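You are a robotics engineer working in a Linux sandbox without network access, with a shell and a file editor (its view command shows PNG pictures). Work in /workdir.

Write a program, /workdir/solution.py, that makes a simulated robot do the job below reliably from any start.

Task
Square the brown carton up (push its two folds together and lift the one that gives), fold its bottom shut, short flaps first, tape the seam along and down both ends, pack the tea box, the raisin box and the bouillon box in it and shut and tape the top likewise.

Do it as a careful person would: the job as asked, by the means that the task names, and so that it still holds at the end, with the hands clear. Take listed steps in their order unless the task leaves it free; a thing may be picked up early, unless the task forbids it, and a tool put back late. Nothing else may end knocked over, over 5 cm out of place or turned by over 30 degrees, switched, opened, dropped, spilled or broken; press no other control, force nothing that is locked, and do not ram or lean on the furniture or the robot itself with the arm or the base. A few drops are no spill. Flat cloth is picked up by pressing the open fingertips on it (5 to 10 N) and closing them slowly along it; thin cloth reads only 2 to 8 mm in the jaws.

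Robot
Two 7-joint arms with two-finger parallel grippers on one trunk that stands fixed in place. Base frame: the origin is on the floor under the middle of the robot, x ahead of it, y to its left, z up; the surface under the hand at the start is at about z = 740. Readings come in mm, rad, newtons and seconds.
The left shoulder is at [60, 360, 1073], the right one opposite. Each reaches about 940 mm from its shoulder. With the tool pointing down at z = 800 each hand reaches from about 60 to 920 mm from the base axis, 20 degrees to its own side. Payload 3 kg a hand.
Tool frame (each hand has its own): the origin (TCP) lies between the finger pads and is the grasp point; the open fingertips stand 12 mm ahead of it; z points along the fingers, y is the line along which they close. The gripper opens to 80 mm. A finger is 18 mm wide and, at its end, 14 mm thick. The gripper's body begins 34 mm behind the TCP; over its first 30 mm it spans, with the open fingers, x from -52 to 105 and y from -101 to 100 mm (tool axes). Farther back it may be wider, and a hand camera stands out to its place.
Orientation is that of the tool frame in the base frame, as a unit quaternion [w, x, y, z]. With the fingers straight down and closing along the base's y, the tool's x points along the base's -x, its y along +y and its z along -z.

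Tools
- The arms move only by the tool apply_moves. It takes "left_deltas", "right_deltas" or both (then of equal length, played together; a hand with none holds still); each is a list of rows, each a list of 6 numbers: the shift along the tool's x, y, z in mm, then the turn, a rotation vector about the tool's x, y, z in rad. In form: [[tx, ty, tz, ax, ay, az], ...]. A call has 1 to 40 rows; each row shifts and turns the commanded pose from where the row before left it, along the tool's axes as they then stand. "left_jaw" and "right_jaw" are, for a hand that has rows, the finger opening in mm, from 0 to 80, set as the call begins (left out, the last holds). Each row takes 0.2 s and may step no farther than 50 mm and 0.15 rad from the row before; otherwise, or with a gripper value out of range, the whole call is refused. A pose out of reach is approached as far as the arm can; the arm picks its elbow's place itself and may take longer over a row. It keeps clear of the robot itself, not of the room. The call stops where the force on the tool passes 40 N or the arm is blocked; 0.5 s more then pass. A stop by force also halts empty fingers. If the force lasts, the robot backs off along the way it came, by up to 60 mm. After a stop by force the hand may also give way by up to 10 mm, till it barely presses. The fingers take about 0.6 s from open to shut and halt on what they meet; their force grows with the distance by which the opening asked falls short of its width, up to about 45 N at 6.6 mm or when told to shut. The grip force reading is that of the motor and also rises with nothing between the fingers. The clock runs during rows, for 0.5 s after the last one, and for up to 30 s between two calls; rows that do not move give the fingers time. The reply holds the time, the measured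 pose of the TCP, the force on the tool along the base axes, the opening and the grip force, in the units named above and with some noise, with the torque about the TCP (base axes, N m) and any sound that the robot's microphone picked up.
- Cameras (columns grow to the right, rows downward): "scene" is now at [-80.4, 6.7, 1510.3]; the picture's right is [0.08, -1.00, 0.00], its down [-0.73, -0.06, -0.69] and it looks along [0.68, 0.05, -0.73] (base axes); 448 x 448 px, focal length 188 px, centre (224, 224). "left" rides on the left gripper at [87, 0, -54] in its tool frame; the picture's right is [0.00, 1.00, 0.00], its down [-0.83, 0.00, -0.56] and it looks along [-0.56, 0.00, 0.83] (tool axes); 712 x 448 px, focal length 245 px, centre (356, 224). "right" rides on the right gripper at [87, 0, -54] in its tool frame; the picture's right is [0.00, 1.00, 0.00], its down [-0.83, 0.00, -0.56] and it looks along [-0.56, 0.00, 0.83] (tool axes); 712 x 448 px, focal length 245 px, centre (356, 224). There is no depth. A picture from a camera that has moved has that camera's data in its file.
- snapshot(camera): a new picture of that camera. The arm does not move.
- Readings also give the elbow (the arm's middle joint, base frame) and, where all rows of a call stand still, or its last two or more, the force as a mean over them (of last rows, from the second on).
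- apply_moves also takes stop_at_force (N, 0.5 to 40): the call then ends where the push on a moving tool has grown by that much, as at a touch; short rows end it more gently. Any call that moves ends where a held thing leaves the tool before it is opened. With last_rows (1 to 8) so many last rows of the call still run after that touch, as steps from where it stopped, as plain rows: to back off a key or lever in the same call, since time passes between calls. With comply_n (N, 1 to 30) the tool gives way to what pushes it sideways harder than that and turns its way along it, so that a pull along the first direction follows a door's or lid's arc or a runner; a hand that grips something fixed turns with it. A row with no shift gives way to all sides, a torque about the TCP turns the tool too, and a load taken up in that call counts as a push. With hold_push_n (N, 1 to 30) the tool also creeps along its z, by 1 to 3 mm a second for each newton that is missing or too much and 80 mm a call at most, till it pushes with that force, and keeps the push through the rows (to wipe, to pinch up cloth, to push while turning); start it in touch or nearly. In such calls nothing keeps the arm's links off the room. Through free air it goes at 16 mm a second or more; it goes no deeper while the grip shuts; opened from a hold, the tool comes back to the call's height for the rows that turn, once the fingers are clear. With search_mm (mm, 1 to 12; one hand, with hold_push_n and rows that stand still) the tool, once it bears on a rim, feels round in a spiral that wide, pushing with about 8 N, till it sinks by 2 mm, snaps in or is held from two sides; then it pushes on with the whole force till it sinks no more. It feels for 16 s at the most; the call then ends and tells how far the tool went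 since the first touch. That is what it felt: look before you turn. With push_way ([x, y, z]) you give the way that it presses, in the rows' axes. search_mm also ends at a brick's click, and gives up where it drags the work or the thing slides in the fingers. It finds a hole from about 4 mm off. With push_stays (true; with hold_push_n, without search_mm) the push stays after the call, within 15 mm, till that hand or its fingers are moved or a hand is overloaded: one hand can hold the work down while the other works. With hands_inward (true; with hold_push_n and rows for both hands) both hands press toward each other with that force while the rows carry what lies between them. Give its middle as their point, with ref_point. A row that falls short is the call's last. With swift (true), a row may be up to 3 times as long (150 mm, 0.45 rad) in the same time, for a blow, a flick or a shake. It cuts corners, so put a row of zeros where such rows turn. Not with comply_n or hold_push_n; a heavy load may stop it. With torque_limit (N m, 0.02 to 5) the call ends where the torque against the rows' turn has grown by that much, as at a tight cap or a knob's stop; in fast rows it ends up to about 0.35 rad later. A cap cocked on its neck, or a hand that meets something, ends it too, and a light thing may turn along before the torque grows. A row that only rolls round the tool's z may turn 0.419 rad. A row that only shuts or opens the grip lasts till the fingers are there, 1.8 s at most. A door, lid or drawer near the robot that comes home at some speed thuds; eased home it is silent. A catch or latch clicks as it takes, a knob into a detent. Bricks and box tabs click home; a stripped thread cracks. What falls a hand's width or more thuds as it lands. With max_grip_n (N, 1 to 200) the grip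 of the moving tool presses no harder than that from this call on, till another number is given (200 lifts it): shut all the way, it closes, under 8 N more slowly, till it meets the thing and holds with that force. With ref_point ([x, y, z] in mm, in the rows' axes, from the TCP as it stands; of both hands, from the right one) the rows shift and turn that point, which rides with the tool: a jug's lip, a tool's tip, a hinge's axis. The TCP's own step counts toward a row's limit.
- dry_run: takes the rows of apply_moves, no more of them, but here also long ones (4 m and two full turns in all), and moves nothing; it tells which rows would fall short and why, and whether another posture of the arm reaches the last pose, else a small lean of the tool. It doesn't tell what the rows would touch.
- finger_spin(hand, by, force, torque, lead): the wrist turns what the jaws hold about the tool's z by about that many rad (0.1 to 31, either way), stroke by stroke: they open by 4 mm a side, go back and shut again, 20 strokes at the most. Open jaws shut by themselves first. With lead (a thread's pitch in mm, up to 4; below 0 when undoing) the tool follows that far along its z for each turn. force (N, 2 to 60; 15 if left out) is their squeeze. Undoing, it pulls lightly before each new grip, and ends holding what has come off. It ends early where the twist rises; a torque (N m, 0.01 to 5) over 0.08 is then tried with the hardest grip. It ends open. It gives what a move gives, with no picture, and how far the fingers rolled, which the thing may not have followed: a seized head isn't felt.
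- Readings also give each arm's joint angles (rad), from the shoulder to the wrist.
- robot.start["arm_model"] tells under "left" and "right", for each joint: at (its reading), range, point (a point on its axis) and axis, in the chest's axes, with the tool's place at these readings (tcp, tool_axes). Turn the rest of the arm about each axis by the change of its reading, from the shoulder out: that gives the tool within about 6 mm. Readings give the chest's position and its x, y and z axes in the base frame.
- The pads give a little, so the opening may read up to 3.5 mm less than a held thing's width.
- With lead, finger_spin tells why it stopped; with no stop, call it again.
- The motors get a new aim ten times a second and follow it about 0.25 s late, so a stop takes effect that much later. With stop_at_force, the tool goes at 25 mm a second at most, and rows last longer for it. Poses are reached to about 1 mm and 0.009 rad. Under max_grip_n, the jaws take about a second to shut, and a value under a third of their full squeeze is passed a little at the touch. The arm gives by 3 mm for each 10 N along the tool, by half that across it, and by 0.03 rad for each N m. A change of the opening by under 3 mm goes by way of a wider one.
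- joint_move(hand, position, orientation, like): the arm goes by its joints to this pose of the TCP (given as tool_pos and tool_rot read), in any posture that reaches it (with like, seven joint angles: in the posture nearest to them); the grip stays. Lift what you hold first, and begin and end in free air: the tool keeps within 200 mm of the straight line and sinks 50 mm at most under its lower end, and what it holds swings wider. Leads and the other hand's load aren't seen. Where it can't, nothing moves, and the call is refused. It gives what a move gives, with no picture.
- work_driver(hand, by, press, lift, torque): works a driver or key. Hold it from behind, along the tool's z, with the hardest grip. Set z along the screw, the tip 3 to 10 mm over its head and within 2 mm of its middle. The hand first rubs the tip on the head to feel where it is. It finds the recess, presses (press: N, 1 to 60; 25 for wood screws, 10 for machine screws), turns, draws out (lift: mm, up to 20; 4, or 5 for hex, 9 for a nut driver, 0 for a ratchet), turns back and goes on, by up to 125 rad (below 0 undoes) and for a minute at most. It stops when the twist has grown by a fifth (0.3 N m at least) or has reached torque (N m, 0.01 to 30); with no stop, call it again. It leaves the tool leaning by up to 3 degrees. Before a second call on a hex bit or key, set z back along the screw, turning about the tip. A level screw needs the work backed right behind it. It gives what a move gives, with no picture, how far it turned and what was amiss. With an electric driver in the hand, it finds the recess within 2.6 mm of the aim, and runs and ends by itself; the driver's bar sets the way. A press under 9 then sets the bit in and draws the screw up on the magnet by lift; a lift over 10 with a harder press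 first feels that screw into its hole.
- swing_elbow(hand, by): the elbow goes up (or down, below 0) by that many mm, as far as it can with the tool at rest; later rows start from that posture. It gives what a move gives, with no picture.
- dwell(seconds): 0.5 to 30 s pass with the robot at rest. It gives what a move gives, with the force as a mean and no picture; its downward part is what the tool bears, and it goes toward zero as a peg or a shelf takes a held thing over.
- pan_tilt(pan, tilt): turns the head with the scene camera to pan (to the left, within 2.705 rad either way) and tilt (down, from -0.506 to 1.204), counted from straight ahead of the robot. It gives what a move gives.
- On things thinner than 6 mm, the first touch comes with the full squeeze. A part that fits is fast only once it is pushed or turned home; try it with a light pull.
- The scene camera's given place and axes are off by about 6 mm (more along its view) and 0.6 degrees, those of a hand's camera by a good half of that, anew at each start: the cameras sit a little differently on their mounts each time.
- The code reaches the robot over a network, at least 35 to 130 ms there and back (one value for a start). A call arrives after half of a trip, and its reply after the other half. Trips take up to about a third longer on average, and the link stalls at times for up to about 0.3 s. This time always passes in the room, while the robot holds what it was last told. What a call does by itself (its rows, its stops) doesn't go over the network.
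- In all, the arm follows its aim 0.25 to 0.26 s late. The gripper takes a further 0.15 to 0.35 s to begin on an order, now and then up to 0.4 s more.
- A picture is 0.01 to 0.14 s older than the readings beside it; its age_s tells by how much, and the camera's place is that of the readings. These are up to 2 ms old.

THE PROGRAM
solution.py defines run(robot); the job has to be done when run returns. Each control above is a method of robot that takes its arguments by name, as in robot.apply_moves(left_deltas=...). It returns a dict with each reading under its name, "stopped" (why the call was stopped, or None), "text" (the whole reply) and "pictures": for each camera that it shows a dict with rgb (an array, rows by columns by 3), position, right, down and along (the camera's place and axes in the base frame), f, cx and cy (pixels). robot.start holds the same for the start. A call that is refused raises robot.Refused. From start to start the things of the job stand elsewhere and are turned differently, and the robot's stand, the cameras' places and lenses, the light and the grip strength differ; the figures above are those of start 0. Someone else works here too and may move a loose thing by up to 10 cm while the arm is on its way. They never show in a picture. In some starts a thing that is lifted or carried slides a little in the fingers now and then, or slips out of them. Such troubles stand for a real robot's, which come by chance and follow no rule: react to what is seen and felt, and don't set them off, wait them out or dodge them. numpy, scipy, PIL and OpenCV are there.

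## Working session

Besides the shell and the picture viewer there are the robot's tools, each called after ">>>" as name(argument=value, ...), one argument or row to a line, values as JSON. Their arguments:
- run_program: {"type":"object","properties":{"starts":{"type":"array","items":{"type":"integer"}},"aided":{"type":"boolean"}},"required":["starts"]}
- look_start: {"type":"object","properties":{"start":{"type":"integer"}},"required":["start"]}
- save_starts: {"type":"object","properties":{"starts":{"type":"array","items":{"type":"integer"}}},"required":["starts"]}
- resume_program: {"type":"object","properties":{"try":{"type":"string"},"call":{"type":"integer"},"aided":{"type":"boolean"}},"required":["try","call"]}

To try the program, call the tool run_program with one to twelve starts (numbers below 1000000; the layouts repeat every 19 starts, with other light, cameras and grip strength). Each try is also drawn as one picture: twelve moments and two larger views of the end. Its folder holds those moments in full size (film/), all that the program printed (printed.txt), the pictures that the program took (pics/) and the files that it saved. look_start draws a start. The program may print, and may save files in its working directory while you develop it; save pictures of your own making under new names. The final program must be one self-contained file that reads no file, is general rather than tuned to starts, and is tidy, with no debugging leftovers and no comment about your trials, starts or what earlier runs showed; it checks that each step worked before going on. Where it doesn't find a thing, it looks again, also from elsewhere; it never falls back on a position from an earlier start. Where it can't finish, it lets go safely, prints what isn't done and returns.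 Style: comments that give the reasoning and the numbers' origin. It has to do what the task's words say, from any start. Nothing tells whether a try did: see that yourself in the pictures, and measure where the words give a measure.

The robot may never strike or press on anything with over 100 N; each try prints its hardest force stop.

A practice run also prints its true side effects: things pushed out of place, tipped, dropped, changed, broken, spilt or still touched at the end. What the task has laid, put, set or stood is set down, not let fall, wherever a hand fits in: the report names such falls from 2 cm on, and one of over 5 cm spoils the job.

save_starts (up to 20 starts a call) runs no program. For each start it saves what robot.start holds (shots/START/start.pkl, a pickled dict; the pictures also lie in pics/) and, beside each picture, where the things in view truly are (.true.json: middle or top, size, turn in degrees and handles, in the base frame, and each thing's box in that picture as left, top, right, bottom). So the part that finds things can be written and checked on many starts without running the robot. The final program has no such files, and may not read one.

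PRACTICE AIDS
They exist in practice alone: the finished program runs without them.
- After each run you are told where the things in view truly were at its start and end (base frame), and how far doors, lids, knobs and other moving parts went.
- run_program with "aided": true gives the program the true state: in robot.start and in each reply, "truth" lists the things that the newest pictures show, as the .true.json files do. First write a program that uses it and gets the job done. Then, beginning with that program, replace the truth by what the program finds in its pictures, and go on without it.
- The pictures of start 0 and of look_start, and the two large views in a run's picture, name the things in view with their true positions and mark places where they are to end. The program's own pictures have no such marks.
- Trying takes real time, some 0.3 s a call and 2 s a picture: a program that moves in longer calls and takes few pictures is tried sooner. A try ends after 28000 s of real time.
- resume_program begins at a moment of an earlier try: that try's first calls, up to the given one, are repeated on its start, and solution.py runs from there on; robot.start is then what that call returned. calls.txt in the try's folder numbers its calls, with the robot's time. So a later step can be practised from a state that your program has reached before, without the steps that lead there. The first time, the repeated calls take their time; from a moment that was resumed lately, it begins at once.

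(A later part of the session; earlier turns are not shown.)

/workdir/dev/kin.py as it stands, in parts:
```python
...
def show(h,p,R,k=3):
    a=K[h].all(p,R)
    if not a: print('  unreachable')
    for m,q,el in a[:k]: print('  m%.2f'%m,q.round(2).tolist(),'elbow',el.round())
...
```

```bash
        """Looks for a thing from several places, and in each way that it can lie."""
        views = []
        self.rig.shift(hand, (1040 - self.rig.aim[hand][0][2]) * Z)
        for x, y, side in (stops[hand] for stops in SURVEY):
            self.rig.go(hand, (vec(x, y + 100 * SIDES[hand], 1040), leaning(heading(side), 0)))
            views += self.look(hand)
            if self.find(thing, views):
                return
        raise Trouble(f"the {thing.name} is not to be seen")

    def take(self, hand, pose, width, force, lift):
        """Grips what is at the pose and lifts it. Returns whether it came along."""
        self.rig.go(hand, shifted(pose, 45 * Z), jaw=width + 16, step=20)
        if not self.rig.go(hand, pose, stop_at_force=8) and abs(self.rig.grip(hand, 0, force) - width) < 6:
            self.loads[hand] = pose
            return self.carry(hand, shifted(pose, lift * Z))
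        self.rig.grip(hand, width + 16)
        self.rig.go(hand, shifted(pose, 110 * Z))
        return False

    def carry(self, hand, *poses, **options):
        """Moves with a thing in the hand. Returns whether it is still there."""
        try:
            self.rig.go(hand, *poses, **{"step": 30, **options})
        except Trouble:
            self.rig.shift(hand, 0 * Z, rest=4)
            if self.rig.width(hand) > 12:
                raise
        if self.rig.width(hand) <= 12:
            print("Something slipped out of the", hand, "hand.")
            del self.loads[hand]
        return hand in self.loads

    def put(self, hand, pose):
        """Sets what the hand carries down by feel, since it may have slid in the fingers."""
        height = max(self.rig.aim[hand][0][2] - pose[0][2], 40)
        if (self.carry(hand, shifted(pose, height * Z), shifted(pose, 40 * Z))
                and self.carry(hand, shifted(pose, -6 * Z), stop_at_force=6)):
            self.rig.grip(hand, self.rig.width(hand) + 16)
            del self.loads[hand]
            self.rig.shift(hand, 110 * Z)

    def hold_on(self, box, leans=(0, 10, -10, 20, -20), depth=8.0):
        """The first grip across the box's width that the left arm reaches, in the box's frame; else None."""
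        box.state[2] = 120 + wrap(box.state[2] - 120, 180)      # the half turn that suits the wrist
        holds = ((vec(0, 0, TABLE + box.size[2] - depth), leaning(X, lean)) for lean in leans)
        return next((hold for hold in holds if reaches("left", box.frame().pose(hold))), None)

    def approach(self, box, **grip):
        """Hovers over a box, or as near as the arm gets."""
        def grasp():
            hold = self.hold_on(box, **grip)
            if hold:
                return box.frame().pose(hold)
            out = (SHOULDERS["left"] - box.frame().origin) * (1, 1, 0)
            return box.frame().origin + out * (1 - 780 / norm(out)) + (TABLE + 40) * Z, leaning(out / norm(out), 15)
        self.hover("left", box, grasp)
        return self.hold_on(box, **grip)

    def parking_place(self, box):
        """The free place nearest the table's front left corner, with room for the fingers at every box."""
        half = box.size / 2
        others = [other for other in self.boxes if other is not box]
        for x in np.arange(self.table.front + half[1] + 15, 810, 4):
            for y in np.arange(min(self.table.left - half[0] - 8, 420), self.spot.origin[1] + WORK_ROOM + half[0], -8):
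                place = Frame(x, y, 90)
                if all(gap(mine(box, place), theirs(other, other.frame())) > least for other in others
                       for mine, theirs, least in ((footprint, footprint, 12), (finger_room, footprint, 2),
                                                   (footprint, finger_room, 2))):
                    return place
        return None

    def out_of_the_way(self, box):
        return (footprint(box, box.frame())[:, 1].min() > self.spot.origin[1] + WORK_ROOM - 6
                and self.hold_on(box, **PACKING_GRIP) is not None)

    def park(self, box):
        """Takes a box one step toward the side of the table: drags it into reach, or carries it there."""
        hold = self.approach(box)
        if hold is None:
            top = box.frame().points((0.25 * box.size[0] * -cos(box.state[2]), 0, TABLE + box.size[2]))
            self.drag("left", top, -70 * X, 0, jaw=0, depth=2)
            box.state[0] -= 70
            return
        place = self.parking_place(box)
        if place and self.take("left", box.frame().pose(hold), box.size[1], 25, lift=60):
            self.put("left", place.pose(hold))
            box.state[:] = *self.rig.aim["left"][0][:2], place.yaw
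            if not self.find(box, self.look("left")):
                self.seek("left", box)

    def clear_room(self):
        """Parks the boxes that lie where the carton will be worked on, or too far away to be packed."""
        def cost(box):
            room = min([gap(finger_room(box, box.frame()), footprint(other, other.frame()))
                        for other in self.boxes if other is not box] + [0])
            return box.state[0] - 100 * room + 500 * (self.hold_on(box) is None)

        for _ in range(12):
            waiting = [box for box in self.boxes if not self.out_of_the_way(box)]
            if not waiting:
                return
            box = min(waiting, key=cost)
            if not self.parking_place(box):
                # A box that lies askew at the side wastes room there.
                box = max(self.boxes, key=lambda other: (other not in waiting) * (1 + abs(cos(other.state[2]))))
            self.park(box)
        raise Trouble("the boxes are still in the way")

    # ---- setting the carton up

    def lay_straight(self):
        """Slides the flat carton to the work spot, with its folds left and right."""
        goal = Frame(self.table.front + 112, self.spot.origin[1] - 65, 90)
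        for _ in range(8):
            self.see_carton()
            now = self.carton.frame()
            way, twist = goal.origin - now.origin, wrap(goal.yaw - now.yaw)
            if norm(way) < 12 and abs(twist) < 3:
                return
            # It is turned only at the spot, where its corners sweep nothing.
            twist = np.clip(twist, -50, 50) if norm(way) < 50 or abs(twist) < 8 else 0
            self.drag("right", now.origin + (TABLE + 2 * BOARD) * Z, way, twist, jaw=80, depth=6)
        raise Trouble("the flat carton would not slide into place")

    def open_up(self):
        """Pushes the two folds together and lifts the right one, which gives, along its arc."""
        frame, fold = self.carton.frame(90), (LENGTH + WIDTH) / 2

        def left(y, z, lean):
            return frame.pose(with_point(TOE, leaning(Y, lean), (0, fold + y, TABLE + z)))

        def right(y, z, lean, point=TOE):
            return frame.pose(with_point(point, leaning(-Y, -lean), (0, y - fold, TABLE + z)))

        def lifted(angle, push):
            return right(WIDTH * (1 - cos(angle)) + push, 9 + WIDTH * sin(angle), 10 + angle / 4, TOE - 7 * Z)

        self.rig.move([{"left": left(15, 110, 4), "right": right(-15, 110, 12)}], jaws=both(60))
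        self.rig.move([{"left": left(10, -1, 4), "right": right(-10, 6, 12)}], step=12)
        self.rig.move([{"left": left(-11, -1, 4), "right": right(9, 6, 12)}, {"right": right(10, 22, 12)}], step=3.5, rest=5)
        legs = []
        for angle in (20, 35, 50, 65, 80, 90, 100, 110, 115):
            # Only the flat carton needs a hard push. The left fingers lean back as their wall comes over.
            push = np.interp(angle, (20, 35, 60), (9, 5, 2))
            z, lean = (np.interp(angle, (20, 90, 115), values) for values in ((-1, 9, 35), (4, 22, 44)))
            y = 2 * sin(angle) - push + max(0, -z * cos(angle) / sin(angle))
            legs.append({"left": left(y, z, lean), "right": lifted(angle, push)})
        self.rig.move(legs + [{"right": lifted(angle, 0)} for angle in (105, 95, 85, 75)], step=7)
        self.rig.move([{"left": shifted(self.rig.aim["left"], vec(0, 30, 130)),
                        "right": shifted(self.rig.aim["right"], vec(0, -60, 60))}])
        self.carton = Carton("lying", False, *frame.points((0, 30, 0))[:2], frame.yaw + 90, corner=110)
        self.see_carton()

    def stand_up(self):
        """Takes the open sleeve between both hands and tips it onto one end."""
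        frame, z = self.carton.frame(90), TABLE + BOARD + WIDTH / 2
        squeeze = END - 3.5
        self.rig.move([clamp(frame, 0, z + 130, 180, -20), clamp(frame, 0, z, 145, -40)], jaws=both(50))
        self.rig.move([clamp(frame, 0, z, half, -40) for half in (135, 125, 118, 113, 109, 106, squeeze)])
        x = self.spot.origin[0] - frame.origin[0]
        self.rig.move([clamp(frame, x * tip / 90, TABLE + 8 + OPEN * sin(tip) + (z - TABLE) * cos(tip), squeeze, tip - 40)
                       for tip in span(0, 90, 5)] + [clamp(frame, x, TABLE + OPEN - 1, squeeze, 50)], step=6)
        self.rig.move([clamp(frame, x, TABLE + OPEN, half, 50) for half in (107, 111, 116, 122, 130)]
                      + [clamp(frame, x, TABLE + OPEN + 60, 190, 20), clamp(frame, x, TABLE + 2 * OPEN + 50, 190, 0)])
        self.carton = Carton("standing", False, *frame.points(x * X)[:2], frame.yaw + 90, corner=180 - self.carton.state[3])
        self.see_carton()

    def square(self):
        """Shears the sleeve past square by as much as its corners spring back, about 40 degrees."""
        def hands(frame, shear, half, z=TABLE + OPEN):
            return {hand: frame.pose(with_point(TOE, leaning(side * Y, 45),
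                                                (side * END * sin(shear), side * (half - END * (1 - cos(shear))), z)))
                    for hand, side in SIDES.items()}

        shear = 38.0
        for _ in range(4):
            frame, high = self.carton.frame(90), TABLE + 2 * OPEN + 50
            self.rig.move([hands(frame, 0, 190, high), hands(frame, 0, 160)], jaws=both(80))
            closing = [hands(frame, 0, END + room) for room in (30, 22, 15, 8, 3, -2)]
            shearing = [hands(frame, angle, END - 6) for angle in span(0, shear, 3)]
            self.rig.move(closing + shearing, rest=3)
            self.rig.move(shearing[::-1] + closing[::-1] + [hands(frame, 0, 180, high)])
            self.carton.state[3] = 88
            self.see_carton()
            # The short flaps clear the long ones while the corners are within 2.6 degrees of square.
            if abs(self.carton.state[3] - 90) < 1.6:
                return
            shear += 90 - self.carton.state[3]
        raise Trouble("the carton would not stay square")

    # ---- shutting an end

    def fold_short_flaps(self):
        """Folds both short flaps well into the carton, so that they spring back no farther than half shut."""
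        frame, crease = self.carton.frame(90), self.carton.middle + SHORT_CREASE

        def hands(fold, up=0.0, out=0.0):
            # Turned by 28 degrees, the gripper's body just passes between the upright long flaps.
            radius = np.interp(fold, (-50, -10, 90, 130), (60, 50, 48, 44))
            return {hand: frame.pose(at_flap(vec(10, side * (END + out), crease + up), side * Y, fold, radius,
                                             turn(X, -45 * side) @ turn(Z, -28 * side) @ DOWN))
                    for hand, side in SIDES.items()}

        first = min(self.carton.flaps[:2]) - 15
        self.rig.move([hands(first, 110, 35), hands(first, 15, 35)], jaws=both(0))
        self.rig.move([hands(fold) for fold in span(first, 120, 6)], step=10)
        self.rig.move([hands(fold) for fold in span(120, 15, 15)] + [hands(10, 60), hands(10, 130, 40)])
        self.carton.flaps[:2] = 60
        self.see_carton()

    def pinch(self, frame, up=0.0):
        """The right hand at the upright long flap on the carton's -b side."""
        return frame.pose((vec(0, -SIDE, self.carton.rim + 50 + up), DOWN))

    def pinch_flap(self):
        lean = 62 * sin(self.carton.flaps[3])
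        frame = self.carton.frame()
        over = shifted(self.pinch(frame), frame.R @ (lean * Y))
        self.rig.go("right", shifted(over, 90 * Z), shifted(over, 50 * Z), jaw=50)
        if self.rig.go("right", over, self.pinch(frame), stop_at_force=12) or not 0.5 < self.rig.grip("right", 0) < 7:
            raise Trouble("the long flap did not come between the fingers")

    def swivel(self, yaw):
        """Turns the carton by the pinched flap, and brings it back to the work spot."""
        start, end = self.carton.frame(), Frame(*self.spot.origin[:2], yaw)
        self.rig.go("right", *(self.pinch(start.toward(end, part), 0.5) for part in span(0, 1, 1 / 15)))
        self.rig.grip("right", 40)
        self.rig.shift("right", 80 * Z)
        self.carton.state[:3] = *end.origin[:2], yaw
        self.see_carton()

    def fold_long_flaps(self):
        """Folds the long flaps over the short ones. The left hand ends on the seam and keeps it shut."""
        frame, rim, rig = self.carton.frame(), self.carton.rim, self.rig

        def folding(hand, fold, x=0.0, up=0.0, out=0.0):
            side = SIDES[hand]
            radius = np.interp(fold, (0, 40, 85), (69, 55, 50) if hand == "right" else (60, 55, 50))
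            return frame.pose(at_flap(vec(x, side * (SIDE + out), rim + up), side * Y, fold, radius,
                                      leaning(side * Y, 45 if hand == "right" else 40)))

        def holding(up):
            return frame.pose(with_point(HEEL, leaning(Y, 8), (0, 30, rim + up)))

        # A left finger on each short flap keeps them under the long one, and the carton on the table.
        first = self.carton.flaps[3] - 20
        rig.move([{"left": holding(110), "right": folding("right", first, up=60, out=10)},
                  {"left": holding(55), "right": folding("right", first)}], jaws=both(80))
        rig.go("left", holding(-12 if self.carton.sealed else -3), step=8)
        rig.go("right", *(folding("right", fold) for fold in span(first, 80, 5)), step=8)
        rig.go("left", holding(110))
        rig.go("right", folding("right", 92, up=-8), step=4)
        if rig.force("right")[2] < 6:
            raise Trouble("the first long flap is not under the fingers")
        first = self.carton.flaps[2] - 20
        rig.go("left", folding("left", first, -35, 110, 35), folding("left", first, -35, 10, 35))
        rig.go("left", *(folding("left", fold, -35) for fold in span(first, 85, 5)), step=12)
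        rig.go("left", on_seam(frame, -45, 0, rim + 7), on_seam(frame, -45, 0, rim - 6), step=6)
        rig.go("right", folding("right", 90, up=40), self.lookout("right"))
        self.carton.flaps[:] = 90
        self.carton.doubt[3:] = 2
        self.see_carton(["right"])

    # ---- taping

    def gun_grasp(self):
        return self.gun.frame().pose((GUN_GRIP + (TABLE + GUN_HEIGHT) * Z, DOWN))

    def rolling(self, x, z, pitch, y=0.0):
        """The right hand with the gun upright, its roller at x and z from the seam's middle, the handle tipped back."""
        roller = (GUN_ROLLER - GUN_GRIP) @ DOWN
        return self.carton.frame().pose(with_point(roller, turn(Y, -pitch) @ axes(Y, Z), (x, y, self.carton.rim + z)))

    def fetch_gun(self):
        for _ in range(4):
            self.hover("right", self.gun, lambda: shifted(self.gun_grasp(), 50 * Z))
            if (self.take("right", self.gun_grasp(), HANDLE_WIDTH, 200, lift=180)
                    and self.carry("right", self.rolling(95, 90, 40, -150), self.rolling(95, 80, 40))):
                return
        raise Trouble("the tape gun would not stay in the hand")

    def roll_tape(self):
        """Rolls one strip up the far end, along the seam and down the near end, and tears it off on the blade."""
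        frame, rim, rig = self.carton.frame(), self.carton.rim, self.rig
        wall, top = END + BOARD / 2 + ROLLER_RADIUS, BOARD / 2 + ROLLER_RADIUS    # the roller's axle at a touch
        slack = np.zeros(3)

        def roll(*stations, step=6):
            rig.go("right", *(shifted(self.rolling(*station), slack) for station in stations), step=step, rest=2)

        def press(toward):
            """Corrects the path till the roller presses with about 7 N: less does not stick, more pries the grip."""
            toward = frame.R @ toward
            for _ in range(6):
                lack = 7 + (rig.force("right") - weight) @ toward
                if abs(lack) < 2.5:
                    return
                slack[:] += 0.6 * lack * toward
                rig.shift("right", 0.6 * lack * toward, rest=2)
            raise Trouble("the roller does not bear on the carton")

        roll((wall + 15, 28, 0), (wall + 15, -TAIL, 0), step=15)
        weight = rig.force("right")
        roll((wall - 4, -TAIL, 0))
        press(-X)
        roll((wall - 4, -2, 0), (wall - 6, 6, 10), (wall - 15, 7, 25), (wall - 35, top - 7, 40))
        press(-Z)
        roll((35, top - 7, 40), step=8)
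        press(-Z)
        # The tape holds the far half shut now, so the left hand makes way and comes down behind the roller.
        rig.go("left", on_seam(frame, -45, 90, rim + 73), on_seam(frame, 35, 90, rim + 73))
        slack[:2] = 0
        roll((-85, top - 6, 40), step=10)
        rig.go("left", on_seam(frame, 55, 0, rim + 23), on_seam(frame, 55, 0, rim - 6), step=12)
        roll((1 - wall, top - 5, 40), (-9 - wall, 7, 40), (-9 - wall, -11, 70), (2 - wall, -11, 70), step=8)
        press(X)
        roll((2 - wall, -TAIL, 70))
        roll((-15 - wall, -TAIL, 70))
        for away in (70, 90, 105, 120, 135):
            roll((-away - wall, 5 - TAIL, 55), step=10)
            if rig.heard("snap"):
                break
        else:
            raise Trouble("the tape did not tear off")
        rig.move([{"left": on_seam(frame, 35, 120, rim + 110), "right": self.rolling(-190, 20, 50, -130)}], step=30)
        rig.move([{"left": self.lookout("left"), "right": self.rolling(-100, 50, 40, -250)}], step=30)

    def tape(self):
        self.fetch_gun()
        self.roll_tape()
        self.put("right", self.loads["right"])
        self.rig.shift("right", 100 * Z)
        self.see_carton()

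    def shut(self):
        self.fold_short_flaps()
        self.pinch_flap()
        self.swivel(0)
        self.fold_long_flaps()

    # ---- packing

    def turn_over(self):
        """Turns the carton onto its taped bottom in two quarter turns, since the wrists have room for no more."""
        frame, rig = self.carton.frame(), self.rig
        squeeze, on_end = SIDE - 3.5, LENGTH / 2 + BOARD

        def quarter(x, before, below, travel):
            """The middle of the walls starts `before` over the table and ends `below` over it."""
            rig.move([clamp(frame, x, TABLE + before, half, 50) for half in (95, 88, 83, 78, squeeze)])
            if min(abs(rig.force(hand)[1]) for hand in SIDES) < 3:
                raise Trouble("the carton is not between the hands")
            rig.move([clamp(frame, x + travel * tip / 90, TABLE + 6 + before * cos(tip) + below * sin(tip), squeeze, 50 - tip)
                      for tip in span(0, 90, 6)] + [clamp(frame, x + travel, TABLE + below, squeeze, -40)], step=8)
            rig.move([clamp(frame, x + travel, TABLE + below, half, -40) for half in (78, 83, 95)])

        rig.move([clamp(frame, 0, 1000, 170, 10), clamp(frame, 0, TABLE + OPEN, 120, 50)], jaws=both(50))
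        quarter(0, OPEN, on_end, -10)
        # The second hold is 12 nearer the opening, so that the grippers end clear of the table.
        rig.move([clamp(frame, 2, TABLE + on_end, 95, pitch) for pitch in span(-40, 50, 8)])
        quarter(2, on_end, SEALED + 12, -5)
        rig.move([clamp(frame, 0, 900, 110, -20), clamp(frame, 0, 970, 130, 0)])
        self.carton = Carton("standing", True, *frame.origin[:2], frame.yaw)
        self.see_carton()

    def flare(self):
        """Bends three flaps outward, since the hand is wider than the opening and has to get down to the rim."""
        def bend(frame, hands, half, crease, farthest):
            def at(fold, up=0.0):
                lean = np.interp(fold, (-120, 0), (18, 30))
                return {hand: frame.pose(at_flap(vec(0, SIDES[hand] * half, self.carton.middle + crease + up),
                                                 SIDES[hand] * Y, fold, 56, leaning(SIDES[hand] * Y, lean), inside=True))
                        for hand in hands}
            self.rig.move([at(15, 70)], jaws=dict.fromkeys(hands, 70))
            self.rig.move([at(fold) for fold in span(15, farthest, 6)], step=10)
            self.rig.move([at(fold) for fold in span(farthest, -30, 15)] + [at(-30, 80)])

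        self.pinch_flap()
        bend(self.carton.frame(), ["left"], SIDE, LONG_CREASE, -130)
        self.rig.go("left", shifted(self.lookout("left"), 100 * Y))
        self.carton.flaps[2] = -66
        self.swivel(90)
        bend(self.carton.frame(90), SIDES, END, SHORT_CREASE, -120)
        self.carton.flaps[:2] = -60
        self.see_carton()

    def pack_box(self, box, side):
        """Sets a box down in the carton, at its right end (side -1), its left end (1) or between (0)."""
        for _ in range(5):
            hold = self.approach(box, **PACKING_GRIP)
            if hold is None:
                self.park(box)
                continue
            if not self.take("left", box.frame().pose(hold), box.size[1], 25, lift=970 - hold[0][2]):
                continue
            # At the ends the hand rolls by 22 degrees, so that its body clears the end wall.
            roll = 22 * side
            height = TABLE + 2 * BOARD + 2 + 3 * abs(side) + (box.size[2] + 2) * cos(roll) + box.size[1] / 2 * abs(sin(roll))
            pose = self.carton.frame(90).pose((vec(-4, 48 * side, height), turn(X, roll) @ leaning(-X, -12)))
            if not self.carry("left", shifted(pose, (970 - height) * Z), shifted(pose, 110 * Z)):
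                continue
            self.carry("left", pose, stop_at_force=6)
            self.rig.grip("left", box.size[1] + 7)
            self.loads.pop("left", None)
            self.rig.go("left", shifted(pose, (990 - height) * Z))
            return
        raise Trouble(f"the {box.name} would not stay in the hand")

    def pack(self):
        self.rig.go("right", shifted(self.lookout("right"), -130 * Y))
        for side in (-1, 1, 0):
            self.rig.go("left", shifted(self.lookout("left"), 100 * Y))
            self.pack_box(self.boxes[0], side)
            self.boxes.pop(0)
            self.see_carton(["left"])
        self.see_carton()


TAIL = 52.0
PACKING_GRIP = {"leans": (-12,), "depth": -2.0}

STEPS = [("find the things", Job.survey),
         ("make room", Job.clear_room),
         ("lay the carton straight", Job.lay_straight),
         ("open the carton", Job.open_up),
         ("stand it up", Job.stand_up),
         ("square it", Job.square),
         ("fold the bottom shut", Job.shut),
         ("tape the bottom", Job.tape),
         ("turn the carton over", Job.turn_over),
         ("spread the top flaps", Job.flare),
         ("pack the boxes", Job.pack),
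         ("fold the top shut", Job.shut),
         ("tape the top", Job.tape)]


def run(robot):
    job = Job(robot)
    for number, (name, step) in enumerate(STEPS):
        try:
            step(job)
        except (Trouble, robot.Refused) as trouble:
            print(f"Could not {name}: {trouble}")
            print("Not done:", ", ".join(name for name, _ in STEPS[number:]))
            return
    print("The carton is packed and taped.")
E
python3 - <<'E'
import re
p='/workdir/src/p1_geometry.py'; s=open(p).read()
s=s.replace('''    colour = "red"

''','''    name, colour = "tape gun", "red"
    blot = 785, 120, 110

''')
s=s.replace('''as it lies: length, width, height."""

    def __init__(self, name, size):
        self.colour, self.size = name, vec(*size)''','''as it lies: length, width, height."""
    blot = 760, 60, 30

    def __init__(self, name, size):
        self.name, self.colour, self.size = name + " box", name, vec(*size)''')
s=s.replace('''    colour = "card"
''','''    name, colour = "carton", "card"
    blot = 747, 260, 70
''')
s=s.replace('''CUBE = np.array''','''# Each thing has a state, the doubt in each of its numbers before a look, and a blot: the height and
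# size of its patch of colour, and how far its middle may be from that of the patch.

CUBE = np.array''')
open(p,'w').write(s)
p='/workdir/src/p2_vision.py'; s=open(p).read()
s=s.replace('''def __init__(self, name, picture, cast, mount):
        self.name, self.mount = name, mount''','''def __init__(self, picture, cast, mount):
        self.mount, self.floor = mount, False''')
s=s.replace('''        return np.where(self.mask(colour), 1, np.where(self.saturation < 0.07, 0.3, 0)).astype(np.float32)
''','''        own = np.where(self.floor & (colour == "card"), np.nan, 1)
        return np.where(self.mask(colour), own, np.where(self.saturation < 0.07, 0.3, 0)).astype(np.float32)

    def leave_out_floor(self, table):
        """The floor is as brown as the carton, so brown seen past the table's edge tells nothing."""
        x, y = self.ground(TABLE)
        self.floor = (x < table.front + 3) | (y > table.left - 3)
''')
s=s.replace("cv2.GaussianBlur(view.evidence(thing.colour), (0, 0), 3)","cv2.GaussianBlur(np.nan_to_num(view.evidence(thing.colour), nan=0.5), (0, 0), 3)")
s=s.replace("    return vec(x[best], y[best]), float(density[best])","    return x[best], y[best]").replace("within a square of that size, and how much.","within a square of that size.")
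open(p,'w').write(s)
E
cat > dev/wrap.py <<'E'


# ================= DEV HARNESS =================
import builtins, pickle, base64, sys, time, traceback, json
np.set_printoptions(precision=1, suppress=True, linewidth=200)
_log = open("log.txt", "w", buffering=1)
def print(*a): builtins.print(*a, file=_log)
def iv(v): return "(" + ",".join(str(int(round(x))) for x in v) + ")"
class Proxy:
    def __init__(s, robot, n):
        s.r, s.n, s.start, s.Refused, s.T, s.last, s.t, s.pics = robot, n, robot.start, robot.Refused, {}, {}, 0, 0
    def truth(s, r):
        t = r.get("truth"); o = ""
        for e in (t["things"] if isinstance(t, dict) else t) if t else []:
            k = e["name"]; s.T[k] = dict(e, n=s.n)
            if "now" in e: v = "".join(w[0] for w in k.split()[2:]).upper().replace("BF", "b").replace("TF", "t") + f"={round(e['now'])} "; key = round(e["now"] / 3)
            elif k not in ("brown carton inside",):
                c = e.get('centre', e.get('top'))
                v = f"{k.split()[-1 if 'box' not in k else 0]}{iv(c)}y{e.get('yaw', 0):.0f}{'t%s' % e['tilt'] if e.get('tilt') else ''} "; key = v
            else: continue
            if s.last.get(k) != key and not k.endswith(("back wall", "right wall")): o += v
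            s.last[k] = key
        return o
    def __getattr__(s, name):
        f = getattr(s.r, name)
        def call(**a):
            r = f(**a); s.n += 1; s.t = r.get("time", s.t); tr = s.truth(r)
            fr = [x for x in traceback.extract_stack()[:-1] if x.name not in ("move", "go", "shift", "grip", "<listcomp>", "look", "carry", "roll")][-1]
            o = f" #{s.n} {s.t:.0f}s {fr.name}"
            if name == "snapshot":
                s.pics += 1; o += f" pic{s.pics} {a['camera']}"
            for h in SIDES:
                F = r.get(h + "_wrist_force")
                if F is not None and (h + "_deltas" in a or norm(F) > 4.5):
                    o += f" {h[0].upper()}{iv(r[h + '_tool_pos'])}" + (f"F{iv(F)}" if norm(F) > 1.8 else "") + f"w{r[h + '_width']:.0f}"
            if r.get("heard"): o += f" heard={r['heard']}"
            if r.get("stopped"): o += " TOUCH" if "as much as was asked" in r["stopped"] else " STOP " + r["stopped"][:200]
            ex = [l for l in r.get("text", "").split("\n") if l and l != "taken" and not any(l.startswith(k) for k in ("stops so far", "time:", "left_", "right_", "chest", "head pan", "left joints allow", "right joints allow", "heard", "stopped")) and "as much as was asked" not in l]
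            print(o + (" | " + tr if tr else "") + (" >> " + " / ".join(ex)[:300] if ex else ""))
            return r
        return call
def draw(v, things):
    im = np.clip(v.rgb, 0, 255).astype(np.uint8)[:, :, ::-1].copy()
    for t in things:
        for p in outline(v, t.parts(t.state))[4]: cv2.circle(im, (int(round(p[0] * 4)), int(round(p[1] * 4))), 4, (255, 0, 255), -1, cv2.LINE_AA, 2)
    return im
def versus(t):
    T = PX.T
    try:
        if t.name == "carton":
            if t.state[3] > 170:
                e = T["brown carton"]; c, yaw = vec(*e["centre"]) + 75 * heading(e["yaw"]), e["yaw"]
            else:
                e = T["brown carton left wall"]; L, R = vec(*e["centre"]), vec(*T["brown carton right wall"]["centre"]); c = (L + R) / 2; yaw = T["brown carton"]["yaw"]
                if T["brown carton right wall"]["n"] < PX.n - 2: return ""
        else:
            e = T["red tape gun" if "gun" in t.name else t.name]; c, yaw = vec(*e["centre"]), e["yaw"]
        return " err(%.1f %.1f %.1f)" % (*(t.state[:2] - c[:2]), wrap(t.state[2] - yaw, 180))
    except KeyError: return ""
_fit, _find, _q = fit, Job.find, []
def fit(*a, **k):
    q = _fit(*a, **k); _q.append(round(q, 2)); return q
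def find(self, thing, views, *a, **k):
    del _q[:]; before = pickle.dumps({k: v for k, v in thing.__dict__.items()}); ok = _find(self, thing, views, *a, **k)
    print(f"  FIND#{PX.n} {thing.name} {'ok' if ok else 'NO'} q{_q} {iv(thing.state)}{versus(thing)}")
    cv2.imwrite(f"f{PX.n:03d}_{thing.name.split()[0]}.jpg", np.hstack([draw(v, [thing]) for v in views[-2:]]), [1, 80])
    FINDS.append(dict(n=PX.n, pic=PX.pics, count=len(views), cls=type(thing).__name__, before=before, after=thing.state.copy(), truth=dict(PX.T), mounts={h: m.copy() for h, m in self.rig.mounts.items()}, casts=self.rig.casts, table=self.table.__dict__))
    return ok
Job.find = find
FINDS = []
def freeze(o):
    if type(o).__name__ in ("Job", "Rig", "Frame", "Gun", "Box", "Carton", "Table"):
        return ("@", type(o).__name__, {k: freeze(v) for k, v in o.__dict__.items() if k not in ("robot", "reply")})
    if isinstance(o, list): return [freeze(v) for v in o]
    return o
def thaw(o):
    if isinstance(o, tuple) and len(o) == 3 and isinstance(o[0], str) and o[0] == "@":
        x = object.__new__(globals()[o[1]]); x.__dict__.update({k: thaw(v) for k, v in o[2].items()}); return x
    if isinstance(o, list): return [thaw(v) for v in o]
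    return o
def run(robot):
    global PX
    first, states = 0, {}
    if RESUME:
        first, n, st = pickle.loads(base64.b64decode(RESUME)); PX = Proxy(robot, n); job = Job(PX); old = thaw(st)
        job.rig.__dict__.update(old.__dict__.pop("rig").__dict__); job.__dict__.update(old.__dict__)
    else:
        PX = Proxy(robot, 0); job = Job(PX)
    PX.truth(robot.start)
    try:
        for k in range(first, len(STEPS) + 1):
            states[k] = pickle.dumps((k, PX.n, freeze(job)))
            if k > LAST or k == len(STEPS): break
            print(f"== {k} {STEPS[k][0]} (call {PX.n}, {PX.t:.0f}s)")
            STEPS[k][1](job)
            if k == 0: print("  CAL", job.table.__dict__, *[m for m in job.rig.mounts.values()], *[t.name[:4] + versus(t) for t in [job.carton, job.gun] + job.boxes])
        EXTRA(job)
        print(f"== END ok {PX.t:.0f}s"); builtins.print("ok")
    except Exception as e:
        print(f"== FAIL in {k}: {e!r}"[:300]); builtins.print("FAIL", k, repr(e)[:150])
        if not isinstance(e, Trouble): print(traceback.format_exc()[-900:])
        for c in ("scene", "left", "right"): PX.snapshot(camera=c)
    pickle.dump(dict(states=states, finds=FINDS), open("state.pkl", "wb"))
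def EXTRA(job): pass
E
cat > dev/build.py <<'E'
#!/usr/bin/env python3
# build.py final | build.py LAST [trydir stage] [+extra.py]
import sys,glob,pickle,base64
src=''.join(open(f).read()+('\n' if i<3 else '') for i,f in enumerate(sorted(glob.glob('/workdir/src/p*.py'))))
a=[x for x in sys.argv[1:] if x[0]!='+']; ex=[x[1:] for x in sys.argv[1:] if x[0]=='+']
if a[0]!='final':
    res=None
    if len(a)>1:
        f=glob.glob(f'/workdir/runs/{a[1]}*/**/state.pkl',recursive=True)[0]; st=pickle.load(open(f,'rb'))['states'][int(a[2])]
        res=base64.b64encode(st); print(f.split('/')[3],'resume at call',pickle.loads(st)[1])
    src+=open('/workdir/dev/wrap.py').read()+f'LAST={a[0]}\nRESUME={res!r}\n'+''.join(open(e).read() for e in ex)
open('/workdir/solution.py','w').write(src); compile(src,'s','exec')
E
chmod +x dev/build.py; dev/build.py 0; ls runs | tail -3; ls runs/$(ls runs | tail -1) runs/$(ls runs | tail -1)/*/ | head -30; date
```

```text
038_start13
039_start13
040_start13
runs/040_start13:
calls.txt
film
film.png
log.txt
pics
printed.txt
solution.py

runs/040_start13/film/:
00_67s.png
01_69s.png
02_75s.png
03_75s.png
04_81s.png
05_88s.png
06_93s.png
07_99s.png
08_105s.png
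09_105s.png
10_126s.png
11_126s.png

runs/040_start13/pics/:
058_scene.json
058_scene.png
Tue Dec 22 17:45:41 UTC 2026
```

>>> run_program(
  starts=[1,6,8,17],
  aided=true,
)

```text
start 1: the program ran to its end; ended at 10 s after 9 calls; force stops 0; side effects: none; picture: runs/042_start1/film.png
truly, at the start (base frame, mm): brown carton middle [773.0, -269.0, 742.0], turned -111.0 degrees; tea box middle [723.0, 14.0, 760.0], turned 32.0 degrees; brown carton inside top [731.0, -253.0, 818.0], turned -111.0 degrees; raisin box middle [832.0, -16.0, 755.0], turned -99.0 degrees; bouillon box middle [746.0, 189.0, 756.0], turned 85.0 degrees; brown carton back bottom flap middle [635.0, -376.0, 751.0], turned to 0.0 degrees (shut 90.0, open 0.0); brown carton right bottom flap middle [628.0, -405.0, 744.0], turned to -0.0 degrees (shut 90.0, open 0.0); brown carton front bottom flap middle [690.0, -237.0, 742.0], turned to 0.0 degrees (shut 90.0, open 0.0); brown carton left bottom flap middle [705.0, -210.0, 748.0], turned to 0.0 degrees (shut 90.0, open 0.0); brown carton back wall middle [718.0, -409.0, 751.0], turned to 178.0 degrees (shut 90.0, open 0.0)
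truly, at the end (base frame, mm): tea box middle [723.0, 14.0, 760.0], turned 32.0 degrees; brown carton inside top [731.0, -253.0, 818.0], turned -111.0 degrees; raisin box middle [832.0, -16.0, 755.0], turned -99.0 degrees; bouillon box middle [746.0, 189.0, 756.0], turned 85.0 degrees; brown carton right wall middle [707.0, -437.0, 744.0], turned to 2.0 degrees (shut 90.0, open 0.0); brown carton back wall middle [718.0, -409.0, 751.0], turned to 178.0 degrees (shut 90.0, open 0.0); brown carton right top flap middle [786.0, -468.0, 744.0], turned to -0.0 degrees (shut 90.0, open 0.0); brown carton back top flap middle [801.0, -441.0, 751.0], turned to 0.0 degrees (shut 90.0, open 0.0); brown carton right bottom flap middle [628.0, -405.0, 744.0], turned to -0.0 degrees (shut 90.0, open 0.0); brown carton back bottom flap middle [635.0, -376.0, 751.0], turned to 0.0 degrees (shut 90.0, open 0.0); red tape gun middle [877.0, -640.0, 769.0], turned -5.0 degrees; brown carton front top flap middle [856.0, -302.0, 742.0], turned to 0.0 degrees (shut 90.0, open 0.0); brown carton front bottom flap middle [690.0, -237.0, 742.0], turned to 0.0 degrees (shut 90.0, open 0.0); brown carton left wall middle [784.0, -241.0, 748.0], turned to 2.0 degrees (shut 90.0, open 0.0); brown carton left top flap middle [863.0, -272.0, 748.0], turned to 0.0 degrees (shut 90.0, open 0.0); brown carton left bottom flap middle [705.0, -210.0, 748.0], turned to 0.0 degrees (shut 90.0, open 0.0)
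truly, parts that move: brown carton back bottom flap turns from 90 (shut) to 0 (open) degrees: 0 at the start, 0 to 0 on the way, 0 at the end; brown carton right bottom flap turns from 90 (shut) to 0 (open) degrees: -0 at the start, -0 to -0 on the way, -0 at the end; brown carton front bottom flap turns from 90 (shut) to 0 (open) degrees: 0 at the start, 0 to 0 on the way, 0 at the end; brown carton left bottom flap turns from 90 (shut) to 0 (open) degrees: 0 at the start, 0 to 0 on the way, 0 at the end; brown carton back wall turns from 90 (shut) to 0 (open) degrees: 178 at the start, 178 to 178 on the way, 178 at the end; brown carton left wall turns from 90 (shut) to 0 (open) degrees: 2 at the start, 2 to 2 on the way, 2 at the end; brown carton back top flap turns from 90 (shut) to 0 (open) degrees: 0 at the start, 0 to 0 on the way, 0 at the end; brown carton front top flap turns from 90 (shut) to 0 (open) degrees: 0 at the start, 0 to 0 on the way, 0 at the end
ok

start 6: the program ran to its end; ended at 10 s after 9 calls; force stops 0; side effects: none; picture: runs/042_start6/film.png
truly, at the start (base frame, mm): brown carton middle [665.0, -10.0, 742.0], turned -94.0 degrees; tea box middle [907.0, 113.0, 760.0], turned -10.0 degrees; brown carton inside top [620.0, -6.0, 818.0], turned -94.0 degrees; raisin box middle [873.0, 258.0, 755.0], turned 142.0 degrees; bouillon box middle [665.0, 231.0, 756.0], turned 61.0 degrees; brown carton back wall middle [653.0, -159.0, 751.0], turned to 178.0 degrees (shut 90.0, open 0.0); brown carton back bottom flap middle [565.0, -152.0, 751.0], turned to 0.0 degrees (shut 90.0, open 0.0); brown carton back top flap middle [742.0, -166.0, 751.0], turned to 0.0 degrees (shut 90.0, open 0.0); brown carton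 front bottom flap middle [576.0, -3.0, 742.0], turned to 0.0 degrees (shut 90.0, open 0.0); brown carton left wall middle [667.0, 20.0, 748.0], turned to 2.0 degrees (shut 90.0, open 0.0); brown carton left bottom flap middle [582.0, 27.0, 748.0], turned to 0.0 degrees (shut 90.0, open 0.0); brown carton front top flap middle [753.0, -17.0, 742.0], turned to 0.0 degrees (shut 90.0, open 0.0); brown carton left top flap middle [752.0, 14.0, 748.0], turned to 0.0 degrees (shut 90.0, open 0.0); red tape gun middle [775.0, -449.0, 769.0], turned 34.0 degrees
truly, at the end (base frame, mm): brown carton middle [665.0, -10.0, 742.0], turned -94.0 degrees; tea box middle [907.0, 113.0, 760.0], turned -10.0 degrees; brown carton inside top [620.0, -6.0, 818.0], turned -94.0 degrees; raisin box middle [873.0, 258.0, 755.0], turned 142.0 degrees; bouillon box middle [665.0, 231.0, 756.0], turned 61.0 degrees; red tape gun middle [775.0, -449.0, 769.0], turned 34.0 degrees; brown carton left wall middle [667.0, 20.0, 748.0], turned to 2.0 degrees (shut 90.0, open 0.0); brown carton left top flap middle [752.0, 14.0, 748.0], turned to 0.0 degrees (shut 90.0, open 0.0); brown carton left bottom flap middle [582.0, 27.0, 748.0], turned to 0.0 degrees (shut 90.0, open 0.0); brown carton front top flap middle [753.0, -17.0, 742.0], turned to 0.0 degrees (shut 90.0, open 0.0); brown carton front bottom flap middle [576.0, -3.0, 742.0], turned to 0.0 degrees (shut 90.0, open 0.0); brown carton right top flap middle [736.0, -196.0, 744.0], turned to -0.0 degrees (shut 90.0, open 0.0); brown carton right wall middle [651.0, -189.0, 744.0], turned to 2.0 degrees (shut 90.0, open 0.0); brown carton back top flap middle [742.0, -166.0, 751.0], turned to 0.0 degrees (shut 90.0, open 0.0);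 brown carton back wall middle [653.0, -159.0, 751.0], turned to 178.0 degrees (shut 90.0, open 0.0); brown carton right bottom flap middle [566.0, -183.0, 744.0], turned to -0.0 degrees (shut 90.0, open 0.0)
truly, parts that move: brown carton back wall turns from 90 (shut) to 0 (open) degrees: 178 at the start, 178 to 178 on the way, 178 at the end; brown carton back bottom flap turns from 90 (shut) to 0 (open) degrees: 0 at the start, 0 to 0 on the way, 0 at the end; brown carton back top flap turns from 90 (shut) to 0 (open) degrees: 0 at the start, 0 to 0 on the way, 0 at the end; brown carton front bottom flap turns from 90 (shut) to 0 (open) degrees: 0 at the start, 0 to 0 on the way, 0 at the end; brown carton left wall turns from 90 (shut) to 0 (open) degrees: 2 at the start, 2 to 2 on the way, 2 at the end; brown carton left bottom flap turns from 90 (shut) to 0 (open) degrees: 0 at the start, 0 to 0 on the way, 0 at the end; brown carton front top flap turns from 90 (shut) to 0 (open) degrees: 0 at the start, 0 to 0 on the way, 0 at the end; brown carton left top flap turns from 90 (shut) to 0 (open) degrees: 0 at the start, 0 to 0 on the way, 0 at the end
ok

start 8: the program ran to its end; ended at 8 s after 9 calls; force stops 0; side effects: none; picture: runs/042_start8/film.png
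truly, at the start (base frame, mm): brown carton middle [645.0, -267.0, 742.0], turned -66.0 degrees; tea box middle [647.0, 82.0, 760.0], turned 167.0 degrees; brown carton inside top [605.0, -285.0, 818.0], turned -66.0 degrees; raisin box middle [622.0, -84.0, 755.0], turned -161.0 degrees; bouillon box middle [772.0, 46.0, 756.0], turned 171.0 degrees; brown carton back bottom flap middle [624.0, -440.0, 751.0], turned to 0.0 degrees (shut 90.0, open 0.0); brown carton front bottom flap middle [564.0, -303.0, 742.0], turned to 0.0 degrees (shut 90.0, open 0.0); brown carton left bottom flap middle [556.0, -273.0, 748.0], turned to 0.0 degrees (shut 90.0, open 0.0); brown carton back wall middle [705.0, -404.0, 751.0], turned to 178.0 degrees (shut 90.0, open 0.0); brown carton left wall middle [633.0, -239.0, 748.0], turned to 2.0 degrees (shut 90.0, open 0.0); brown carton back top flap middle [787.0, -369.0, 751.0], turned to 0.0 degrees (shut 90.0, open 0.0); brown carton front top flap middle [727.0, -231.0, 742.0], turned to 0.0 degrees (shut 90.0, open 0.0); brown carton left top flap middle [711.0, -205.0, 748.0], turned to 0.0 degrees (shut 90.0, open 0.0)
truly, at the end (base frame, mm): brown carton middle [645.0, -267.0, 742.0], turned -66.0 degrees; tea box middle [647.0, 82.0, 760.0], turned 167.0 degrees; brown carton inside top [605.0, -285.0, 818.0], turned -66.0 degrees; raisin box middle [622.0, -84.0, 755.0], turned -161.0 degrees; bouillon box middle [772.0, 46.0, 756.0], turned 171.0 degrees; brown carton right bottom flap middle [640.0, -466.0, 744.0], turned to -0.0 degrees (shut 90.0, open 0.0); brown carton back bottom flap middle [624.0, -440.0, 751.0], turned to 0.0 degrees (shut 90.0, open 0.0); brown carton right wall middle [718.0,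 -432.0, 744.0], turned to 2.0 degrees (shut 90.0, open 0.0); brown carton back wall middle [705.0, -404.0, 751.0], turned to 178.0 degrees (shut 90.0, open 0.0); brown carton back top flap middle [787.0, -369.0, 751.0], turned to 0.0 degrees (shut 90.0, open 0.0); red tape gun middle [736.0, -700.0, 769.0], turned -14.0 degrees; brown carton front bottom flap middle [564.0, -303.0, 742.0], turned to 0.0 degrees (shut 90.0, open 0.0); brown carton left bottom flap middle [556.0, -273.0, 748.0], turned to 0.0 degrees (shut 90.0, open 0.0); brown carton left wall middle [633.0, -239.0, 748.0], turned to 2.0 degrees (shut 90.0, open 0.0); brown carton front top flap middle [727.0, -231.0, 742.0], turned to 0.0 degrees (shut 90.0, open 0.0); brown carton left top flap middle [711.0, -205.0, 748.0], turned to 0.0 degrees (shut 90.0, open 0.0)
truly, parts that move: brown carton back bottom flap turns from 90 (shut) to 0 (open) degrees: 0 at the start, 0 to 0 on the way, 0 at the end; brown carton front bottom flap turns from 90 (shut) to 0 (open) degrees: 0 at the start, 0 to 0 on the way, 0 at the end; brown carton left bottom flap turns from 90 (shut) to 0 (open) degrees: 0 at the start, 0 to 0 on the way, 0 at the end; brown carton back wall turns from 90 (shut) to 0 (open) degrees: 178 at the start, 178 to 178 on the way, 178 at the end; brown carton left wall turns from 90 (shut) to 0 (open) degrees: 2 at the start, 2 to 2 on the way, 2 at the end; brown carton back top flap turns from 90 (shut) to 0 (open) degrees: 0 at the start, 0 to 0 on the way, 0 at the end; brown carton front top flap turns from 90 (shut) to 0 (open) degrees: 0 at the start, 0 to 0 on the way, 0 at the end; brown carton left top flap turns from 90 (shut) to 0 (open) degrees: 0 at the start, 0 to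 0 on the way, 0 at the end
ok

start 17: the program ran to its end; ended at 10 s after 9 calls; force stops 0; side effects: none; picture: runs/042_start17/film.png
truly, at the start (base frame, mm): brown carton middle [668.0, -263.0, 742.0], turned -97.0 degrees; tea box middle [613.0, 157.0, 760.0], turned -96.0 degrees; brown carton inside top [623.0, -257.0, 818.0], turned -97.0 degrees; raisin box middle [728.0, 136.0, 755.0], turned 50.0 degrees; bouillon box middle [596.0, -52.0, 756.0], turned 36.0 degrees; brown carton back bottom flap middle [560.0, -400.0, 751.0], turned to 0.0 degrees (shut 90.0, open 0.0); brown carton front bottom flap middle [579.0, -252.0, 742.0], turned to 0.0 degrees (shut 90.0, open 0.0); brown carton left bottom flap middle [587.0, -222.0, 748.0], turned to 0.0 degrees (shut 90.0, open 0.0); brown carton back wall middle [648.0, -412.0, 751.0], turned to 178.0 degrees (shut 90.0, open 0.0); brown carton left wall middle [671.0, -233.0, 748.0], turned to 2.0 degrees (shut 90.0, open 0.0); brown carton left top flap middle [756.0, -244.0, 748.0], turned to 0.0 degrees (shut 90.0, open 0.0); brown carton back top flap middle [736.0, -423.0, 751.0], turned to 0.0 degrees (shut 90.0, open 0.0); brown carton front top flap middle [756.0, -274.0, 742.0], turned to 0.0 degrees (shut 90.0, open 0.0)
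truly, at the end (base frame, mm): brown carton middle [668.0, -263.0, 742.0], turned -97.0 degrees; tea box middle [613.0, 157.0, 760.0], turned -96.0 degrees; brown carton inside top [623.0, -257.0, 818.0], turned -97.0 degrees; raisin box middle [728.0, 136.0, 755.0], turned 50.0 degrees; bouillon box middle [596.0, -52.0, 756.0], turned 36.0 degrees; brown carton right top flap middle [729.0, -452.0, 744.0], turned to -0.0 degrees (shut 90.0, open 0.0); brown carton back top flap middle [736.0, -423.0, 751.0], turned to 0.0 degrees (shut 90.0, open 0.0); red tape gun middle [738.0, -613.0, 769.0], turned -9.0 degrees; brown carton right wall middle [644.0, -442.0, 744.0], turned to 2.0 degrees (shut 90.0, open 0.0); brown carton back wall middle [648.0, -412.0, 751.0], turned to 178.0 degrees (shut 90.0, open 0.0); brown carton right bottom flap middle [560.0, -431.0, 744.0], turned to -0.0 degrees (shut 90.0, open 0.0); brown carton back bottom flap middle [560.0, -400.0, 751.0], turned to 0.0 degrees (shut 90.0, open 0.0); brown carton front top flap middle [756.0, -274.0, 742.0], turned to 0.0 degrees (shut 90.0, open 0.0); brown carton left top flap middle [756.0, -244.0, 748.0], turned to 0.0 degrees (shut 90.0, open 0.0); brown carton left wall middle [671.0, -233.0, 748.0], turned to 2.0 degrees (shut 90.0, open 0.0); brown carton front bottom flap middle [579.0, -252.0, 742.0], turned to 0.0 degrees (shut 90.0, open 0.0)
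truly, parts that move: brown carton back bottom flap turns from 90 (shut) to 0 (open) degrees: 0 at the start, 0 to 0 on the way, 0 at the end; brown carton front bottom flap turns from 90 (shut) to 0 (open) degrees: 0 at the start, 0 to 0 on the way, 0 at the end; brown carton left bottom flap turns from 90 (shut) to 0 (open) degrees: 0 at the start, 0 to 0 on the way, 0 at the end; brown carton back wall turns from 90 (shut) to 0 (open) degrees: 178 at the start, 178 to 178 on the way, 178 at the end; brown carton left wall turns from 90 (shut) to 0 (open) degrees: 2 at the start, 2 to 2 on the way, 2 at the end; brown carton left top flap turns from 90 (shut) to 0 (open) degrees: 0 at the start, 0 to 0 on the way, 0 at the end; brown carton back top flap turns from 90 (shut) to 0 (open) degrees: 0 at the start, 0 to 0 on the way, 0 at the end; brown carton front top flap turns from 90 (shut) to 0 (open) degrees: 0 at the start, 0 to 0 on the way, 0 at the end
ok
```

```bash
cd /workdir; for d in $(ls -d runs/* | tail -4); do echo $d; grep -v '^ #' $(find $d -name log.txt); done; find $d | head -40 | tr '\n' ' '; cat $d/calls.txt
```

```text
runs/042_start1
== 0 find the things (call 0, 0s)
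  FIND#9 carton ok q[0.74] (747,-341,69,178,0,0,0,0) err(1.1 -1.7 -0.4)
  FIND#9 tape gun ok q[0.63] (877,-637,-4) err(0.4 3.2 0.8)
  FIND#9 raisin box ok q[0.74] (833,-17,82) err(0.8 -1.0 0.6)
  FIND#9 bouillon box ok q[0.82] (745,186,87) err(-0.9 -2.7 2.1)
  FIND#9 tea box ok q[0.75] (724,12,32) err(1.4 -1.9 0.2)
  CAL {'front': 580.0, 'left': 338.0} [ 0.6  0.7 -1.6 -0.1  0.3  0.2] [-0.1 -2.7 -1.1  0.2  0.2  0.1] cart err(-0.6 0.7 -0.4) tape err(-2.6 0.2 0.9) rais err(0.1 0.7 0.5) boui err(-0.1 -1.1 -0.1) tea  err(0.7 0.3 0.4)
== END ok 10s
runs/042_start17
== 0 find the things (call 0, 0s)
  FIND#9 carton ok q[0.63] (653,-339,82,178,0,0,0,0) err(-5.7 -1.3 -0.7)
  FIND#9 tape gun ok q[0.53] (737,-616,-9) err(-0.9 -3.2 0.5)
  FIND#9 raisin box ok q[0.73] (726,135,52) err(-2.1 -1.0 1.7)
  FIND#9 bouillon box ok q[0.84] (595,-52,36) err(-0.7 -0.2 -0.0)
  FIND#9 tea box ok q[0.64] (611,156,83) err(-1.8 -1.0 -0.8)
  CAL {'front': 530.0, 'left': 438.0} [ 0.5  0.5 -2.9 -0.2  0.2  0. ] [ 2.5  1.5 -0.7 -0.2  0.1 -0. ] cart err(-1.9 -0.4 -0.4) tape err(-2.8 -0.9 0.6) rais err(-0.7 0.7 0.1) boui err(-1.3 0.6 0.3) tea  err(-0.2 1.0 -0.8)
== END ok 10s
runs/042_start6
== 0 find the things (call 0, 0s)
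  FIND#9 carton ok q[0.52] (664,-81,85,178,0,0,0,0) err(4.5 3.9 -0.6)
  FIND#9 tape gun ok q[0.62] (772,-448,34) err(-2.7 1.2 0.1)
  FIND#9 raisin box ok q[0.61] (874,259,-36) err(0.7 0.6 1.6)
  FIND#9 bouillon box ok q[0.6] (664,225,61) err(-0.9 -6.0 -0.4)
  FIND#9 tea box ok q[0.58] (907,114,-8) err(-0.5 1.5 1.6)
  CAL {'front': 532.0, 'left': 538.0} [ 0.6 -2.3 -6.4  0.2  0.2  0.3] [-3.2  0.5  4.1 -0.2  0.1 -0.2] cart err(0.0 1.0 -0.3) tape err(-2.1 -0.5 0.6) rais err(-0.2 -0.2 0.4) boui err(-0.4 -0.2 -0.5) tea  err(-0.3 -0.1 -1.0)
== END ok 10s
runs/042_start8
== 0 find the things (call 0, 0s)
  FIND#9 carton ok q[0.73] (675,-336,114,178,0,0,0,0) err(-0.1 -0.0 -0.4)
  FIND#9 tape gun ok q[0.5] (734,-696,-15) err(-2.3 4.1 -1.4)
  FIND#9 raisin box ok q[0.67] (624,-82,18) err(2.5 2.0 -0.7)
  FIND#9 bouillon box ok q[0.77] (772,46,-9) err(0.4 0.1 -0.2)
  FIND#9 tea box ok q[0.52] (648,80,-14) err(1.1 -2.4 -0.9)
  CAL {'front': 530.0, 'left': 344.0} [ 0.2  0.4 -5.4  0.2 -0.1  0.1] [-2.4 -1.4 -2.9 -0.4  0.3  0.3] cart err(0.2 -0.6 -0.5) tape err(-2.1 2.2 -1.9) rais err(0.4 -1.5 -0.9) boui err(0.4 -1.5 -0.5) tea  err(0.6 -1.0 -0.7)
== END ok 8s
runs/042_start8 runs/042_start8/state.pkl runs/042_start8/log.txt runs/042_start8/film runs/042_start8/film/10_8s.png runs/042_start8/film/01_0s.png runs/042_start8/film/03_8s.png runs/042_start8/film/05_8s.png runs/042_start8/film/09_8s.png runs/042_start8/film/08_8s.png runs/042_start8/film/02_0s.png runs/042_start8/film/00_0s.png runs/042_start8/film/07_8s.png runs/042_start8/film/04_8s.png runs/042_start8/film/06_8s.png runs/042_start8/film/11_8s.png runs/042_start8/calls.txt runs/042_start8/solution.py runs/042_start8/f009_bouillon.jpg runs/042_start8/f009_tape.jpg runs/042_start8/f009_raisin.jpg runs/042_start8/f009_tea.jpg runs/042_start8/printed.txt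 runs/042_start8/pics runs/042_start8/pics/002_left.png runs/042_start8/pics/000_scene.png runs/042_start8/pics/010_right.json runs/042_start8/pics/000_left.json runs/042_start8/pics/003_right.png runs/042_start8/pics/000_left.png runs/042_start8/pics/000_scene.json runs/042_start8/pics/000_right.png runs/042_start8/pics/009_left.json runs/042_start8/pics/002_left.json runs/042_start8/pics/006_right.json runs/042_start8/pics/009_left.png runs/042_start8/pics/005_left.json runs/042_start8/pics/006_right.png runs/042_start8/pics/005_left.png runs/042_start8/pics/003_right.json 1 1.4 s apply_moves
2 1.5 s snapshot
3 1.6 s snapshot
4 3.7 s apply_moves
5 3.8 s snapshot
6 3.9 s snapshot
7 8.0 s apply_moves
8 8.1 s snapshot
9 8.2 s snapshot
```

```bash
cd /workdir; dev/build.py 99; cat > dev/show.sh <<'E'
#!/bin/bash
# show.sh [tail] : summary of the last run's tries
cd /workdir; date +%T; n=${2:-$(ls runs | tail -1 | cut -d_ -f1)}
for d in runs/${n}_*; do echo "## $d"; grep -E 'STOP|NO q|slipped|thud|>>' $d/log.txt | cut -c1-330 | head -8; grep -E '^== ' $d/log.txt | tail -2;  if [ "${1:-0}" != 0 ]; then sed '/== FAIL/q' $d/log.txt | tail -$1 | cut -c1-260; fi; done
E
chmod +x dev/show.sh
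```

```text
(no output)
```

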